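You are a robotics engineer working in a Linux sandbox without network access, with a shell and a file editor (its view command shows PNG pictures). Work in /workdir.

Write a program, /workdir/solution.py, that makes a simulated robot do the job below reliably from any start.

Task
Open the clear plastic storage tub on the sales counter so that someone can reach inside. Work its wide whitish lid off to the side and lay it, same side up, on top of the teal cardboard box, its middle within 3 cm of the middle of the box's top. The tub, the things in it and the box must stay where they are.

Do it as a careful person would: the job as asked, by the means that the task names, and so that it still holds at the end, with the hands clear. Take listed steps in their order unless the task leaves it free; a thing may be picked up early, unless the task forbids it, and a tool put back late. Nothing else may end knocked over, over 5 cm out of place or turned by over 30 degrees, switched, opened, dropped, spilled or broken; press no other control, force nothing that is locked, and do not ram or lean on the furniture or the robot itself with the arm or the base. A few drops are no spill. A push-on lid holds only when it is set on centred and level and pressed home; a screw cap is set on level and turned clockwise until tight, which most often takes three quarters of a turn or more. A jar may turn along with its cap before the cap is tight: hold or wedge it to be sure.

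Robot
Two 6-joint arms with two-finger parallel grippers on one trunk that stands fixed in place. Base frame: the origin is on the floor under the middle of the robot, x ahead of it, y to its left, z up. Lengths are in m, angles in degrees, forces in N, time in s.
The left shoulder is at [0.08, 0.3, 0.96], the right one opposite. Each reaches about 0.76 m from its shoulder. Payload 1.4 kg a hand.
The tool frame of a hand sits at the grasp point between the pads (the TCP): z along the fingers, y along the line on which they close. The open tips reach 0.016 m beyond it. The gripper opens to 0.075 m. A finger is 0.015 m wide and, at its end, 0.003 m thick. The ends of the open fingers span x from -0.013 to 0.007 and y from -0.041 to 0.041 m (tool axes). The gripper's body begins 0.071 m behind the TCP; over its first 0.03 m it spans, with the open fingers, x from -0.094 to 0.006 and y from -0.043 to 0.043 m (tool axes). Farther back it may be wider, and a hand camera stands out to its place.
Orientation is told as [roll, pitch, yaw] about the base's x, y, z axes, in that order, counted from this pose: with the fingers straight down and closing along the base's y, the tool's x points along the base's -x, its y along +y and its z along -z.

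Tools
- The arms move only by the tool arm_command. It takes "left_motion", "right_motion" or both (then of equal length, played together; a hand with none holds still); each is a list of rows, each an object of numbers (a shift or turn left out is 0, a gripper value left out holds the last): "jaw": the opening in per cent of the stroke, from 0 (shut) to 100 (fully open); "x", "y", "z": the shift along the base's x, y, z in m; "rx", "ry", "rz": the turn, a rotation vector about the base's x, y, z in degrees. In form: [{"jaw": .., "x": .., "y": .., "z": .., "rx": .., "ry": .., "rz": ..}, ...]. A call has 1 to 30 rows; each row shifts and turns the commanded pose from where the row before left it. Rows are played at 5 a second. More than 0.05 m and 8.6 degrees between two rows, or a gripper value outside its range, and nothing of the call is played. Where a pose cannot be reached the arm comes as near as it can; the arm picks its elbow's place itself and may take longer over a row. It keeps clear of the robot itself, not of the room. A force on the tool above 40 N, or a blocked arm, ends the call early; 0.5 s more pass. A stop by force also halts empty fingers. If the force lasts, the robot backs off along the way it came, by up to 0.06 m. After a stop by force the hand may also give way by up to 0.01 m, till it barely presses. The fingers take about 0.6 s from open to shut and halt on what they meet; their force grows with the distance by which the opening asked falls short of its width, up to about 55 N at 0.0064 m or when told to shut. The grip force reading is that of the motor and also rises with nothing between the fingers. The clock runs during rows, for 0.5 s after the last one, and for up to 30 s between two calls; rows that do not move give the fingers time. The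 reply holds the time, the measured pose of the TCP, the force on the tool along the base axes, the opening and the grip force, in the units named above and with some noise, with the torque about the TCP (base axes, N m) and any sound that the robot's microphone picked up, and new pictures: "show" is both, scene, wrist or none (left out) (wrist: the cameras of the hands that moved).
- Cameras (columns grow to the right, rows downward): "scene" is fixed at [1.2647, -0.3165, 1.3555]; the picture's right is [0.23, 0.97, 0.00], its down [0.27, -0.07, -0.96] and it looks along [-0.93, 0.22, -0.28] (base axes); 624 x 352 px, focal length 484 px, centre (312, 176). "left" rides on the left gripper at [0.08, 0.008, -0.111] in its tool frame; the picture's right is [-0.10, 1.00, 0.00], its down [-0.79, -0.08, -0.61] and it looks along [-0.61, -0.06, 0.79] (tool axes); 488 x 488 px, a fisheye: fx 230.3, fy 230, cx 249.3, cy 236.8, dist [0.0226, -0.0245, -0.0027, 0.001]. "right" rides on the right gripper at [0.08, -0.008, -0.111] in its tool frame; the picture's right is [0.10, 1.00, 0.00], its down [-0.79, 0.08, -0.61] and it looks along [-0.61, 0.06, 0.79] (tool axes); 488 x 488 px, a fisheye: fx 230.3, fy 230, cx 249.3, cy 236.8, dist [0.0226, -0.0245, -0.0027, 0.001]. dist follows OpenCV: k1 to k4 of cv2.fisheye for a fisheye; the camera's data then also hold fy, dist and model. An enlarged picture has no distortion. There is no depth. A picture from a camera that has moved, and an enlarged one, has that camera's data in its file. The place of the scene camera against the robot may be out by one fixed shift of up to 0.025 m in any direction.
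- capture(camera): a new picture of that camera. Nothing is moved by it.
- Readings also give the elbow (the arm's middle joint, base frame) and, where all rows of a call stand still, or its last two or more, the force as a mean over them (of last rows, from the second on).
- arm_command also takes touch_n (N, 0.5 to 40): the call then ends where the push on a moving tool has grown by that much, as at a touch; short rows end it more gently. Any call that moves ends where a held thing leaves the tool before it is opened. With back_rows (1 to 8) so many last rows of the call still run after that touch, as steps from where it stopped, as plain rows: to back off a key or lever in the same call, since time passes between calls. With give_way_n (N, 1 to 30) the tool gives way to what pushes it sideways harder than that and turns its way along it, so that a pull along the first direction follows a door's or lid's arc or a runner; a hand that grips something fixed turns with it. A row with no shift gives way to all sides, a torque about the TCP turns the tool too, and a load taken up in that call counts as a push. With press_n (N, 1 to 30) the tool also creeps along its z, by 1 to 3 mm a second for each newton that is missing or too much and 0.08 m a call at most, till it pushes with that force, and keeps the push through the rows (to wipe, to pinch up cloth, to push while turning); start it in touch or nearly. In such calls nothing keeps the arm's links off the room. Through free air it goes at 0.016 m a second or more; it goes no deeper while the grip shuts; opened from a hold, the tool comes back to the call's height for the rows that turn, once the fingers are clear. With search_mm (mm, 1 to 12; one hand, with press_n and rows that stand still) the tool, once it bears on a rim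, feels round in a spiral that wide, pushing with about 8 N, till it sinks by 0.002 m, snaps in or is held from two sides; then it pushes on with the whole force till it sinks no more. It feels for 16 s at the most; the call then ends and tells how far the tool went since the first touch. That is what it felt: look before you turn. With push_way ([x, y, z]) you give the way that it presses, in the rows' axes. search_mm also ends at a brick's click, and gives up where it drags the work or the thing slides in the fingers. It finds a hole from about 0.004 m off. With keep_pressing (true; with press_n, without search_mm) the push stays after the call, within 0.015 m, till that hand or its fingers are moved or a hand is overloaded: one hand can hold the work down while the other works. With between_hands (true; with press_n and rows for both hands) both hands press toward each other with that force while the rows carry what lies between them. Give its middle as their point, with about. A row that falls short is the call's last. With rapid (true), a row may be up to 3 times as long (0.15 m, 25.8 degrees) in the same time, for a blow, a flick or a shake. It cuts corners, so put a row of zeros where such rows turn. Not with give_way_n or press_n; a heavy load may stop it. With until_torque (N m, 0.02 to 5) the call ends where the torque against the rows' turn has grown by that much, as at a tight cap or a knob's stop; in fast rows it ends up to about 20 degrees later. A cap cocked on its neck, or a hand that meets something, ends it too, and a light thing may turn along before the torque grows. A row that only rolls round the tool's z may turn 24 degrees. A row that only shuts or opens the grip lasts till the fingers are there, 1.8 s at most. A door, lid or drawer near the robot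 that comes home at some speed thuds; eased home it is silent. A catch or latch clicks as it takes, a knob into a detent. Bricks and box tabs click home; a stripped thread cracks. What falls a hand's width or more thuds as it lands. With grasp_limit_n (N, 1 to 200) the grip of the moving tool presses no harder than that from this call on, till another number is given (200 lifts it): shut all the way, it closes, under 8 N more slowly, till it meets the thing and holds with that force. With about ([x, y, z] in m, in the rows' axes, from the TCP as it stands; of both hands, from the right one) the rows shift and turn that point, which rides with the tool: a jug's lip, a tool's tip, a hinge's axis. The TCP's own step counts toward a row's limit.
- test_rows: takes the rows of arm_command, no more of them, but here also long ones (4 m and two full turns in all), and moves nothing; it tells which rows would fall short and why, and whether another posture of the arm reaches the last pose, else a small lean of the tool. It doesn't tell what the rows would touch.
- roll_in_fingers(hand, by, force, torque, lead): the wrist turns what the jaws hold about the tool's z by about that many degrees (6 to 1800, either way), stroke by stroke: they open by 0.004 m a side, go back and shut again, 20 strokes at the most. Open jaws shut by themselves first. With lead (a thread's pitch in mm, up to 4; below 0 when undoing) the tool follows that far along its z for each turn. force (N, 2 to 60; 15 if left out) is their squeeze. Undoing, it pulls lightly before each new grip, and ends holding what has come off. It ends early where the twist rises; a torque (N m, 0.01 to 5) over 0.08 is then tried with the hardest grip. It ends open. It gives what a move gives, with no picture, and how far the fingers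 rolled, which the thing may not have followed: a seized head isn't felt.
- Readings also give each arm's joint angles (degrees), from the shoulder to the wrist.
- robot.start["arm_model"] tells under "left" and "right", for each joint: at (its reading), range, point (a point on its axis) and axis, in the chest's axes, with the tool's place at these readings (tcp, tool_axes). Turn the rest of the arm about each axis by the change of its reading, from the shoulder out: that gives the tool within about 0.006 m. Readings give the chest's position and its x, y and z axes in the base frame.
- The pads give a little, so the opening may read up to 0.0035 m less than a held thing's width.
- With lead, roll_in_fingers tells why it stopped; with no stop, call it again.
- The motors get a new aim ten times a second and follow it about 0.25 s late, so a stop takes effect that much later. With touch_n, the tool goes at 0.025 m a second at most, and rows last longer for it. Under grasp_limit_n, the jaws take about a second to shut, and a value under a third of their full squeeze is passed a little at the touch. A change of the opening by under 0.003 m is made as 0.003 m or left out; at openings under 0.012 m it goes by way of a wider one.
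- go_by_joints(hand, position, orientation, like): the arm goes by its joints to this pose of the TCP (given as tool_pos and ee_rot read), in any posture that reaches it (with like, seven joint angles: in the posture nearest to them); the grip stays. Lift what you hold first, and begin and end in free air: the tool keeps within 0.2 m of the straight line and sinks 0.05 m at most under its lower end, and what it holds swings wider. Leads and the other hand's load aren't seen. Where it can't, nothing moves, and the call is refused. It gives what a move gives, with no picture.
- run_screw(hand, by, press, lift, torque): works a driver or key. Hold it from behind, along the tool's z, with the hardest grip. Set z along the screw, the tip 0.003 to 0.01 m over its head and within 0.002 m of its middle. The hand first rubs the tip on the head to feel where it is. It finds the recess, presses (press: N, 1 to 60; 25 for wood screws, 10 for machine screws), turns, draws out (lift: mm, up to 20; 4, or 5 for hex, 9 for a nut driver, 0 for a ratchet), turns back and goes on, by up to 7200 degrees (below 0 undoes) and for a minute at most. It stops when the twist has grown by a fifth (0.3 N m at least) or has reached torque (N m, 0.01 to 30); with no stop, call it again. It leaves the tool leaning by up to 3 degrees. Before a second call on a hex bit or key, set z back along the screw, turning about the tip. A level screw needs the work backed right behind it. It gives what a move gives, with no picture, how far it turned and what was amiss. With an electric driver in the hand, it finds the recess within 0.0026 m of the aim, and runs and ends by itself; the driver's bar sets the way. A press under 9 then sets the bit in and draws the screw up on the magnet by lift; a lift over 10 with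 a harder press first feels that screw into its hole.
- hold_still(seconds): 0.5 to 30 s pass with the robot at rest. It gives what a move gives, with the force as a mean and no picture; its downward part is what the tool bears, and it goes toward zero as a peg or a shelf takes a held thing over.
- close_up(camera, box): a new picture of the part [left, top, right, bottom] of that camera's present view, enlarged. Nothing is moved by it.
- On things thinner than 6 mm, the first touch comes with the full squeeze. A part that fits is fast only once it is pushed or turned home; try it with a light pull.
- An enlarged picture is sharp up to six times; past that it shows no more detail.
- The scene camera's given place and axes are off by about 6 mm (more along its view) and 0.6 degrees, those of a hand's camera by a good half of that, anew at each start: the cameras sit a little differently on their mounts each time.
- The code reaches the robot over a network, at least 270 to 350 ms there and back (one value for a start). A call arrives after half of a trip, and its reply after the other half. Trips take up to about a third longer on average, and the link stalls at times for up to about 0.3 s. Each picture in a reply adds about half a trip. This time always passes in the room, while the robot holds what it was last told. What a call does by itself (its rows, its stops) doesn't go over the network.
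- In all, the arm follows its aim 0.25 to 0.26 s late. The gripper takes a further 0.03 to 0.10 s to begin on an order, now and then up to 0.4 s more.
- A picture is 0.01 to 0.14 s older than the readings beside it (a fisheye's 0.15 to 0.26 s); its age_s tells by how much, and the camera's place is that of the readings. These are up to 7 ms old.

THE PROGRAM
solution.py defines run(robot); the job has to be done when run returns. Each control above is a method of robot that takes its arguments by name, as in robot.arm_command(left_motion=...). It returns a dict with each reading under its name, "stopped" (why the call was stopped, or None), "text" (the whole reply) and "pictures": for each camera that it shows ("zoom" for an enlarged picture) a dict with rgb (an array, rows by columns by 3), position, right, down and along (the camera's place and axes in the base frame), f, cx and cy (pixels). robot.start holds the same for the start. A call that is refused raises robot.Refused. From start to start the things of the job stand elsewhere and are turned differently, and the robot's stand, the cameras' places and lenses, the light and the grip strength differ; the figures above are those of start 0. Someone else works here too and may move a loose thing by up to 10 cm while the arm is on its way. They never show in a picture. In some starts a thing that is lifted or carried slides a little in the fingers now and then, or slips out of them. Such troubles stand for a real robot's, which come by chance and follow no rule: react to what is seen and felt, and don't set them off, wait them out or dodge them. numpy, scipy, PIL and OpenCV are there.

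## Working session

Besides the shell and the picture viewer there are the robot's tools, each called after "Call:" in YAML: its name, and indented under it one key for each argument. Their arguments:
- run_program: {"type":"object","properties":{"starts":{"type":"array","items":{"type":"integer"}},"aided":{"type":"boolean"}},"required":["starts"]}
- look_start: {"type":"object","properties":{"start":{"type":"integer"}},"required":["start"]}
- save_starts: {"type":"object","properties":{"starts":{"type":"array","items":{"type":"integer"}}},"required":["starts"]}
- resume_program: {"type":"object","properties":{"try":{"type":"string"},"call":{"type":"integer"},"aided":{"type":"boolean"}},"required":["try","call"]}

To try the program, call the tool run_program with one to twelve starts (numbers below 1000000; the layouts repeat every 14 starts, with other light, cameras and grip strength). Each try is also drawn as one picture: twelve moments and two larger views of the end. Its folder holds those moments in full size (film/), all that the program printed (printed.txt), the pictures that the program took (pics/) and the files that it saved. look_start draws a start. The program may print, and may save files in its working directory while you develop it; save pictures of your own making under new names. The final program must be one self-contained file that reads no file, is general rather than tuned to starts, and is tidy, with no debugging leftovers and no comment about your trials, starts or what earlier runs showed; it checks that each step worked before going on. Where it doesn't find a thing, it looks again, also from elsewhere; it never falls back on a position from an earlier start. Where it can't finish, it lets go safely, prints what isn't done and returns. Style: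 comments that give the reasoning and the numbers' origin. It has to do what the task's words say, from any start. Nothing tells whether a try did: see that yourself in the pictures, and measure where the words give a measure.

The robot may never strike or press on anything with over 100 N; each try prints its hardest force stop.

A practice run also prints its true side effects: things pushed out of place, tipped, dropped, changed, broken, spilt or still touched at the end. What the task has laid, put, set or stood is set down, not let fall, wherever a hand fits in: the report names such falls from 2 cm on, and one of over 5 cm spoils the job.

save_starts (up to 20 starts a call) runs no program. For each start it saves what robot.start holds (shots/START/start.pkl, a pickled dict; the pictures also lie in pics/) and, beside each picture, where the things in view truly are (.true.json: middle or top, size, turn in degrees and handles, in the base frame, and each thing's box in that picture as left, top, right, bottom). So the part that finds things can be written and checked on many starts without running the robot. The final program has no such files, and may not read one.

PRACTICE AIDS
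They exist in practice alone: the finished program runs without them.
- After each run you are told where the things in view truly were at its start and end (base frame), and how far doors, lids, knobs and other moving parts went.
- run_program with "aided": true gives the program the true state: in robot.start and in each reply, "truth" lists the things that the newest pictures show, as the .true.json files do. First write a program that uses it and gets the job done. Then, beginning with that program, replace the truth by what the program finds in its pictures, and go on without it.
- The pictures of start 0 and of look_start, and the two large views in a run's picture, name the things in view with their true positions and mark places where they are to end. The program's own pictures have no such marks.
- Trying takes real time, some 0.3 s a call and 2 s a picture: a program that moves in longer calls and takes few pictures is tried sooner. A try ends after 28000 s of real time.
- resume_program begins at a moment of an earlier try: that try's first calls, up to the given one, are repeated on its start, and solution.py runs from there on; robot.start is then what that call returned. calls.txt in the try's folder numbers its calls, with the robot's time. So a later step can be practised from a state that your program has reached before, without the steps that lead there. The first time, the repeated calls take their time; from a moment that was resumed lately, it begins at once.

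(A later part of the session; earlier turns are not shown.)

Call:
run_program:
  starts: [15403,62889,108741,214566,305918,388207,451092,527775,663140,740361,889453,975218]

```text
start 15403: the program ran to its end; ended at 137 s after 65 calls; force stops 0; side effects: none; picture: runs/049_start15403/film.png
truly, at the start (base frame, m): storage tub lid middle [0.55, 0.15, 1.035], turned -90.0 degrees; quiz game box middle [0.556, -0.137, 0.975], turned 93.0 degrees; calculator middle [0.49, 0.41, 0.93], turned -85.0 degrees; clear storage tub middle [0.55, 0.15, 0.975], turned -90.0 degrees; bandana middle [0.481, -0.691, 0.92], its own corners [[0.336, -0.544, 0.921], [0.333, -0.825, 0.921], [0.617, -0.833, 0.921], [0.62, -0.551, 0.921]], 100% lying open; till cash drawer middle [0.345, 0.7, 0.956], slid to 0.0 (shut 0.0, open 0.3)
truly, at the end (base frame, m): storage tub lid middle [0.547, -0.135, 1.035], turned -80.0 degrees; quiz game box middle [0.556, -0.137, 0.975], turned 93.0 degrees; calculator middle [0.49, 0.41, 0.93], turned -85.0 degrees; wooden block middle [0.533, 0.188, 0.979], turned -92.0 degrees; wooden block middle [0.531, 0.157, 0.979], turned -92.0 degrees; desk sign middle [0.592, 0.167, 0.988], turned -95.0 degrees; bandana middle [0.481, -0.691, 0.92], its own corners [[0.336, -0.544, 0.921], [0.333, -0.825, 0.921], [0.617, -0.833, 0.921], [0.62, -0.551, 0.921]], 100% lying open; card stack middle [0.55, 0.17, 0.945], turned -90.0 degrees; clear storage tub middle [0.55, 0.15, 0.975], turned -90.0 degrees
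truly, parts that move: till cash drawer slides from 0 (shut) to 300 (open) mm: 0 at the start, 0 to 0 on the way, 0 at the end
Done: the lid lies on the box, 10 mm from its middle.

start 62889: the program ran to its end; ended at 135 s after 66 calls; force stops 0; side effects: none; picture: runs/049_start62889/film.png
truly, at the start (base frame, m): storage tub lid middle [0.55, 0.15, 1.035], turned -90.0 degrees; quiz game box middle [0.571, -0.126, 0.975], turned -142.0 degrees; calculator middle [0.355, 0.41, 0.93], turned -85.0 degrees; clear storage tub middle [0.55, 0.15, 0.975], turned -90.0 degrees; bandana middle [0.481, -0.691, 0.92], its own corners [[0.336, -0.544, 0.921], [0.333, -0.825, 0.921], [0.617, -0.833, 0.921], [0.62, -0.551, 0.921]], 100% lying open; till cash drawer middle [0.345, 0.7, 0.956], slid to 0.0 (shut 0.0, open 0.3)
truly, at the end (base frame, m): storage tub lid middle [0.57, -0.127, 1.035], turned -95.0 degrees; quiz game box middle [0.571, -0.126, 0.975], turned -142.0 degrees; calculator middle [0.355, 0.41, 0.93], turned -85.0 degrees; wooden block middle [0.533, 0.188, 0.979], turned -92.0 degrees; wooden block middle [0.531, 0.157, 0.979], turned -92.0 degrees; desk sign middle [0.592, 0.167, 0.988], turned -95.0 degrees; clear storage tub middle [0.55, 0.15, 0.975], turned -90.0 degrees; bandana middle [0.481, -0.691, 0.92], its own corners [[0.336, -0.544, 0.921], [0.333, -0.825, 0.921], [0.617, -0.833, 0.921], [0.62, -0.551, 0.921]], 100% lying open
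truly, parts that move: till cash drawer slides from 0 (shut) to 300 (open) mm: 0 at the start, 0 to 0 on the way, 0 at the end
Done: the lid lies on the box, 2 mm from its middle.

start 108741: the program ran to its end; ended at 139 s after 65 calls; force stops 0; side effects: none; picture: runs/049_start108741/film.png
truly, at the start (base frame, m): storage tub lid middle [0.55, 0.15, 1.035], turned -90.0 degrees; quiz game box middle [0.556, -0.137, 0.975], turned 93.0 degrees; calculator middle [0.49, 0.41, 0.93], turned -85.0 degrees; clear storage tub middle [0.55, 0.15, 0.975], turned -90.0 degrees; bandana middle [0.481, -0.691, 0.92], its own corners [[0.336, -0.544, 0.921], [0.333, -0.825, 0.921], [0.617, -0.833, 0.921], [0.62, -0.551, 0.921]], 100% lying open; till cash drawer middle [0.345, 0.7, 0.956], slid to 0.0 (shut 0.0, open 0.3)
truly, at the end (base frame, m): storage tub lid middle [0.556, -0.139, 1.035], turned -74.0 degrees; quiz game box middle [0.556, -0.137, 0.975], turned 93.0 degrees; calculator middle [0.49, 0.41, 0.93], turned -85.0 degrees; wooden block middle [0.533, 0.188, 0.979], turned -92.0 degrees; wooden block middle [0.531, 0.157, 0.979], turned -92.0 degrees; desk sign middle [0.592, 0.167, 0.988], turned -95.0 degrees; bandana middle [0.481, -0.691, 0.92], its own corners [[0.336, -0.544, 0.921], [0.333, -0.825, 0.921], [0.617, -0.833, 0.921], [0.62, -0.551, 0.921]], 100% lying open; card stack middle [0.55, 0.17, 0.945], turned -90.0 degrees; clear storage tub middle [0.55, 0.15, 0.975], turned -90.0 degrees
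truly, parts that move: till cash drawer slides from 0 (shut) to 300 (open) mm: 0 at the start, 0 to 0 on the way, 0 at the end
Done: the lid lies on the box, 1 mm from its middle.

start 214566: the program ran to its end; ended at 151 s after 65 calls; force stops 0; side effects: none; picture: runs/049_start214566/film.png
truly, at the start (base frame, m): storage tub lid middle [0.6, 0.15, 1.035], turned -90.0 degrees; quiz game box middle [0.626, -0.285, 0.975], turned 99.0 degrees; calculator middle [0.527, 0.41, 0.93], turned -85.0 degrees; till void key middle [0.416, 0.581, 1.096], slid to -0.0 (shut 0.0, open 0.002); clear storage tub middle [0.6, 0.15, 0.975], turned -90.0 degrees; bandana middle [0.531, -0.691, 0.92], its own corners [[0.386, -0.544, 0.921], [0.383, -0.825, 0.921], [0.667, -0.833, 0.921], [0.67, -0.551, 0.921]], 100% lying open; till cash drawer middle [0.395, 0.7, 0.956], slid to 0.0 (shut 0.0, open 0.3)
truly, at the end (base frame, m): storage tub lid middle [0.637, -0.294, 1.035], turned -74.0 degrees; quiz game box middle [0.626, -0.285, 0.975], turned 99.0 degrees; calculator middle [0.527, 0.41, 0.93], turned -85.0 degrees; wooden block middle [0.583, 0.188, 0.979], turned -92.0 degrees; wooden block middle [0.581, 0.157, 0.979], turned -92.0 degrees; bandana middle [0.531, -0.691, 0.92], its own corners [[0.386, -0.544, 0.921], [0.383, -0.825, 0.921], [0.667, -0.833, 0.921], [0.67, -0.551, 0.921]], 100% lying open
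truly, parts that move: till void key slides from 0 (shut) to 2 (open) mm: -0 at the start, -0 to -0 on the way, -0 at the end; till cash drawer slides from 0 (shut) to 300 (open) mm: 0 at the start, 0 to 0 on the way, 0 at the end; till cash key slides from 0 (shut) to 2 (open) mm: -0 at the start, -0 to -0 on the way, -0 at the end
Done: the lid lies on the box, 14 mm from its middle.

start 305918: the program ran to its end; ended at 136 s after 65 calls; force stops 0; side effects: none; picture: runs/049_start305918/film.png
truly, at the start (base frame, m): storage tub lid middle [0.6, 0.15, 1.035], turned -90.0 degrees; quiz game box middle [0.597, -0.272, 0.975], turned -139.0 degrees; calculator middle [0.5, 0.38, 0.93], turned -85.0 degrees; till void key middle [0.416, 0.581, 1.096], slid to -0.0 (shut 0.0, open 0.002); clear storage tub middle [0.6, 0.15, 0.975], turned -90.0 degrees; bandana middle [0.531, -0.691, 0.92], its own corners [[0.386, -0.544, 0.921], [0.383, -0.825, 0.921], [0.667, -0.833, 0.921], [0.67, -0.551, 0.921]], 100% lying open; till cash drawer middle [0.395, 0.7, 0.956], slid to 0.0 (shut 0.0, open 0.3)
truly, at the end (base frame, m): storage tub lid middle [0.595, -0.276, 1.035], turned -95.0 degrees; quiz game box middle [0.597, -0.272, 0.975], turned -139.0 degrees; calculator middle [0.5, 0.38, 0.93], turned -85.0 degrees; wooden block middle [0.583, 0.188, 0.979], turned -92.0 degrees; wooden block middle [0.581, 0.157, 0.979], turned -92.0 degrees; desk sign middle [0.642, 0.167, 0.988], turned -95.0 degrees; card stack middle [0.6, 0.17, 0.945], turned -90.0 degrees; clear storage tub middle [0.6, 0.15, 0.975], turned -90.0 degrees; bandana middle [0.531, -0.691, 0.92], its own corners [[0.386, -0.544, 0.921], [0.383, -0.825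, 0.921], [0.667, -0.833, 0.921], [0.67, -0.551, 0.921]], 100% lying open
truly, parts that move: till void key slides from 0 (shut) to 2 (open) mm: -0 at the start, -0 to -0 on the way, -0 at the end; till cash drawer slides from 0 (shut) to 300 (open) mm: 0 at the start, 0 to 0 on the way, 0 at the end
Done: the lid lies on the box, 5 mm from its middle.

start 388207: the program ran to its end; ended at 133 s after 64 calls; force stops 0; side effects: none; picture: runs/049_start388207/film.png
truly, at the start (base frame, m): storage tub lid middle [0.55, 0.15, 1.035], turned -90.0 degrees; quiz game box middle [0.571, -0.126, 0.975], turned -142.0 degrees; calculator middle [0.355, 0.41, 0.93], turned -85.0 degrees; clear storage tub middle [0.55, 0.15, 0.975], turned -90.0 degrees; bandana middle [0.481, -0.691, 0.92], its own corners [[0.336, -0.544, 0.921], [0.333, -0.825, 0.921], [0.617, -0.833, 0.921], [0.62, -0.551, 0.921]], 100% lying open; till cash drawer middle [0.345, 0.7, 0.956], slid to 0.0 (shut 0.0, open 0.3)
truly, at the end (base frame, m): storage tub lid middle [0.567, -0.128, 1.035], turned -95.0 degrees; quiz game box middle [0.571, -0.126, 0.975], turned -142.0 degrees; calculator middle [0.355, 0.41, 0.93], turned -85.0 degrees; wooden block middle [0.533, 0.188, 0.979], turned -92.0 degrees; wooden block middle [0.531, 0.157, 0.979], turned -92.0 degrees; desk sign middle [0.592, 0.167, 0.988], turned -95.0 degrees; clear storage tub middle [0.55, 0.15, 0.975], turned -90.0 degrees; bandana middle [0.481, -0.691, 0.92], its own corners [[0.336, -0.544, 0.921], [0.333, -0.825, 0.921], [0.617, -0.833, 0.921], [0.62, -0.551, 0.921]], 100% lying open
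truly, parts that move: till cash drawer slides from 0 (shut) to 300 (open) mm: 0 at the start, 0 to 0 on the way, 0 at the end
Done: the lid lies on the box, 5 mm from its middle.

start 451092: the program ran to its end; ended at 135 s after 66 calls; force stops 0; side effects: none; picture: runs/049_start451092/film.png
truly, at the start (base frame, m): storage tub lid middle [0.55, 0.2, 1.035], turned -90.0 degrees; quiz game box middle [0.587, -0.07, 0.975], turned 161.0 degrees; calculator middle [0.372, 0.46, 0.93], turned -85.0 degrees; clear storage tub middle [0.55, 0.2, 0.975], turned -90.0 degrees; bandana middle [0.481, -0.641, 0.92], its own corners [[0.336, -0.494, 0.921], [0.333, -0.775, 0.921], [0.617, -0.783, 0.921], [0.62, -0.501, 0.921]], 100% lying open
truly, at the end (base frame, m): storage tub lid middle [0.586, -0.068, 1.035], turned -125.0 degrees; quiz game box middle [0.587, -0.07, 0.975], turned 161.0 degrees; wooden block middle [0.533, 0.238, 0.979], turned -92.0 degrees; calculator middle [0.372, 0.46, 0.93], turned -85.0 degrees; wooden block middle [0.531, 0.207, 0.979], turned -92.0 degrees; desk sign middle [0.592, 0.217, 0.988], turned -95.0 degrees; bandana middle [0.481, -0.641, 0.92], its own corners [[0.336, -0.494, 0.921], [0.333, -0.775, 0.921], [0.617, -0.783, 0.921], [0.62, -0.501, 0.921]], 100% lying open; clear storage tub middle [0.55, 0.2, 0.975], turned -90.0 degrees; card stack middle [0.55, 0.22, 0.945], turned -90.0 degrees; note block middle [0.55, 0.135, 0.949], turned -90.0 degrees
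Done: the lid lies on the box, 2 mm from its middle.

start 527775: the program ran to its end; ended at 146 s after 66 calls; force stops 0; side effects: none; picture: runs/049_start527775/film.png
truly, at the start (base frame, m): storage tub lid middle [0.55, 0.15, 1.035], turned -90.0 degrees; quiz game box middle [0.556, -0.137, 0.975], turned 93.0 degrees; calculator middle [0.49, 0.41, 0.93], turned -85.0 degrees; clear storage tub middle [0.55, 0.15, 0.975], turned -90.0 degrees; bandana middle [0.481, -0.691, 0.92], its own corners [[0.336, -0.544, 0.921], [0.333, -0.825, 0.921], [0.617, -0.833, 0.921], [0.62, -0.551, 0.921]], 100% lying open; till cash drawer middle [0.345, 0.7, 0.956], slid to 0.0 (shut 0.0, open 0.3)
truly, at the end (base frame, m): storage tub lid middle [0.554, -0.138, 1.035], turned -79.0 degrees; quiz game box middle [0.556, -0.137, 0.975], turned 93.0 degrees; calculator middle [0.49, 0.41, 0.93], turned -85.0 degrees; wooden block middle [0.533, 0.188, 0.979], turned -92.0 degrees; wooden block middle [0.531, 0.157, 0.979], turned -92.0 degrees; desk sign middle [0.592, 0.167, 0.988], turned -95.0 degrees; bandana middle [0.481, -0.691, 0.92], its own corners [[0.336, -0.544, 0.921], [0.333, -0.825, 0.921], [0.617, -0.833, 0.921], [0.62, -0.551, 0.921]], 100% lying open; clear storage tub middle [0.55, 0.15, 0.975], turned -90.0 degrees
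truly, parts that move: till cash drawer slides from 0 (shut) to 300 (open) mm: 0 at the start, 0 to 0 on the way, 0 at the end
Done: the lid lies on the box, 2 mm from its middle.

start 663140: the program ran to its end; ended at 150 s after 66 calls; force stops 0; side effects: none; picture: runs/049_start663140/film.png
truly, at the start (base frame, m): storage tub lid middle [0.6, 0.15, 1.035], turned -90.0 degrees; quiz game box middle [0.626, -0.285, 0.975], turned 99.0 degrees; calculator middle [0.527, 0.41, 0.93], turned -85.0 degrees; till void key middle [0.416, 0.581, 1.096], slid to -0.0 (shut 0.0, open 0.002); clear storage tub middle [0.6, 0.15, 0.975], turned -90.0 degrees; bandana middle [0.531, -0.691, 0.92], its own corners [[0.386, -0.544, 0.921], [0.383, -0.825, 0.921], [0.667, -0.833, 0.921], [0.67, -0.551, 0.921]], 100% lying open; till cash drawer middle [0.395, 0.7, 0.956], slid to 0.0 (shut 0.0, open 0.3)
truly, at the end (base frame, m): storage tub lid middle [0.633, -0.28, 1.035], turned -65.0 degrees; quiz game box middle [0.626, -0.285, 0.975], turned 99.0 degrees; calculator middle [0.527, 0.41, 0.93], turned -85.0 degrees; wooden block middle [0.583, 0.188, 0.979], turned -92.0 degrees; wooden block middle [0.581, 0.157, 0.979], turned -92.0 degrees; bandana middle [0.531, -0.691, 0.92], its own corners [[0.386, -0.544, 0.921], [0.383, -0.825, 0.921], [0.667, -0.833, 0.921], [0.67, -0.551, 0.921]], 100% lying open
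truly, parts that move: till void key slides from 0 (shut) to 2 (open) mm: -0 at the start, -0 to -0 on the way, -0 at the end; till cash drawer slides from 0 (shut) to 300 (open) mm: 0 at the start, 0 to 0 on the way, 0 at the end
Done: the lid lies on the box, 8 mm from its middle.

start 740361: the program ran to its end; ended at 137 s after 66 calls; force stops 0; side effects: none; picture: runs/049_start740361/film.png
truly, at the start (base frame, m): storage tub lid middle [0.55, 0.2, 1.035], turned -90.0 degrees; quiz game box middle [0.608, -0.109, 0.975], turned 83.0 degrees; calculator middle [0.386, 0.46, 0.93], turned -85.0 degrees; clear storage tub middle [0.55, 0.2, 0.975], turned -90.0 degrees; bandana middle [0.481, -0.641, 0.92], its own corners [[0.336, -0.494, 0.921], [0.333, -0.775, 0.921], [0.617, -0.783, 0.921], [0.62, -0.501, 0.921]], 100% lying open
truly, at the end (base frame, m): storage tub lid middle [0.602, -0.106, 1.035], turned -79.0 degrees; quiz game box middle [0.608, -0.109, 0.975], turned 82.0 degrees; calculator middle [0.386, 0.46, 0.93], turned -85.0 degrees; wooden block middle [0.533, 0.238, 0.979], turned -92.0 degrees; wooden block middle [0.531, 0.207, 0.979], turned -92.0 degrees; bandana middle [0.481, -0.641, 0.92], its own corners [[0.336, -0.494, 0.921], [0.333, -0.775, 0.921], [0.617, -0.783, 0.921], [0.62, -0.501, 0.921]], 100% lying open; desk sign middle [0.592, 0.217, 0.988], turned -95.0 degrees; clear storage tub middle [0.55, 0.2, 0.975], turned -90.0 degrees; card stack middle [0.55, 0.22, 0.945], turned -90.0 degrees
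truly, parts that move: till cash key slides from 0 (shut) to 2 (open) mm: -0 at the start, -0 to -0 on the way, -0 at the end
Done: the lid lies on the box, 6 mm from its middle.

start 889453: the program ran to its end; ended at 139 s after 65 calls; force stops 0; side effects: none; picture: runs/049_start889453/film.png
truly, at the start (base frame, m): storage tub lid middle [0.6, 0.2, 1.035], turned -90.0 degrees; quiz game box middle [0.603, -0.039, 0.975], turned -165.0 degrees; calculator middle [0.539, 0.46, 0.93], turned -85.0 degrees; clear storage tub middle [0.6, 0.2, 0.975], turned -90.0 degrees; bandana middle [0.531, -0.641, 0.92], its own corners [[0.386, -0.494, 0.921], [0.383, -0.775, 0.921], [0.667, -0.783, 0.921], [0.67, -0.501, 0.921]], 100% lying open
truly, at the end (base frame, m): storage tub lid middle [0.601, -0.037, 1.035], turned -90.0 degrees; quiz game box middle [0.603, -0.039, 0.975], turned -165.0 degrees; wooden block middle [0.583, 0.238, 0.979], turned -92.0 degrees; calculator middle [0.539, 0.46, 0.93], turned -85.0 degrees; wooden block middle [0.581, 0.207, 0.979], turned -92.0 degrees; bandana middle [0.531, -0.641, 0.92], its own corners [[0.386, -0.494, 0.921], [0.383, -0.775, 0.921], [0.667, -0.783, 0.921], [0.67, -0.501, 0.921]], 100% lying open; desk sign middle [0.642, 0.217, 0.988], turned -95.0 degrees; clear storage tub middle [0.6, 0.2, 0.975], turned -90.0 degrees; card stack middle [0.6, 0.22, 0.945], turned -90.0 degrees
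truly, parts that move: till cash key slides from 0 (shut) to 2 (open) mm: -0 at the start, -0 to -0 on the way, -0 at the end
Done: the lid lies on the box, 2 mm from its middle.

start 975218: the program ran to its end; ended at 142 s after 65 calls; force stops 0; side effects: none; picture: runs/049_start975218/film.png
truly, at the start (base frame, m): storage tub lid middle [0.55, 0.25, 1.035], turned -90.0 degrees; quiz game box middle [0.609, -0.239, 0.975], turned 34.0 degrees; calculator middle [0.45, 0.439, 0.93], turned -85.0 degrees; clear storage tub middle [0.55, 0.25, 0.975], turned -90.0 degrees; bandana middle [0.481, -0.591, 0.92], its own corners [[0.336, -0.444, 0.921], [0.333, -0.725, 0.921], [0.617, -0.733, 0.921], [0.62, -0.451, 0.921]], 100% lying open
truly, at the end (base frame, m): storage tub lid middle [0.609, -0.236, 1.035], turned -95.0 degrees; quiz game box middle [0.609, -0.239, 0.975], turned 34.0 degrees; wooden block middle [0.533, 0.288, 0.979], turned -92.0 degrees; wooden block middle [0.531, 0.257, 0.979], turned -92.0 degrees; bandana middle [0.481, -0.591, 0.92], its own corners [[0.336, -0.444, 0.921], [0.333, -0.725, 0.921], [0.617, -0.733, 0.921], [0.62, -0.451, 0.921]], 100% lying open; calculator middle [0.45, 0.439, 0.93], turned -85.0 degrees; desk sign middle [0.592, 0.267, 0.988], turned -95.0 degrees; clear storage tub middle [0.55, 0.25, 0.975], turned -90.0 degrees; card stack middle [0.55, 0.27, 0.945], turned -90.0 degrees
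truly, parts that move: till void key slides from 0 (shut) to 2 (open) mm: -0 at the start, -0 to -0 on the way, -0 at the end; till cash key slides from 0 (shut) to 2 (open) mm: -0 at the start, -0 to -0 on the way, -0 at the end
Done: the lid lies on the box, 3 mm from its middle.
```

```bash
cd /workdir; md5sum solution.py; cmp solution.py dev/main.py && echo "final build, no wrapper"; tail -18 solution.py; for d in runs/047_* runs/048_* runs/049_*; do grep -Hv "^Done" $d/printed.txt; done
```

```text
741e5b3e87b0b67bfcfe408ac118779b  solution.py
final build, no wrapper
        finally:
            (self.right if hand else self.left).stand_by()


def run(robot):
    job = Job(robot)
    for rounds_left in reversed(range(ROUNDS)):
        try:
            job.look_around()
            off_middle = job.off_middle()
            if off_middle < (GOOD_ENOUGH if rounds_left else ALLOWED):
                print(f"Done: the lid lies on the box, {off_middle * 1000:.0f} mm from its middle.")
                return
            if rounds_left:
                job.advance()
        except Trouble as trouble:
            print(f"Looking again, as {trouble}.")
    print("Not done: the lid does not lie on the middle of the box. The hands hold nothing.")
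runs/048_start281976/printed.txt:Looking again, as the lid does not follow the fingertips.
```

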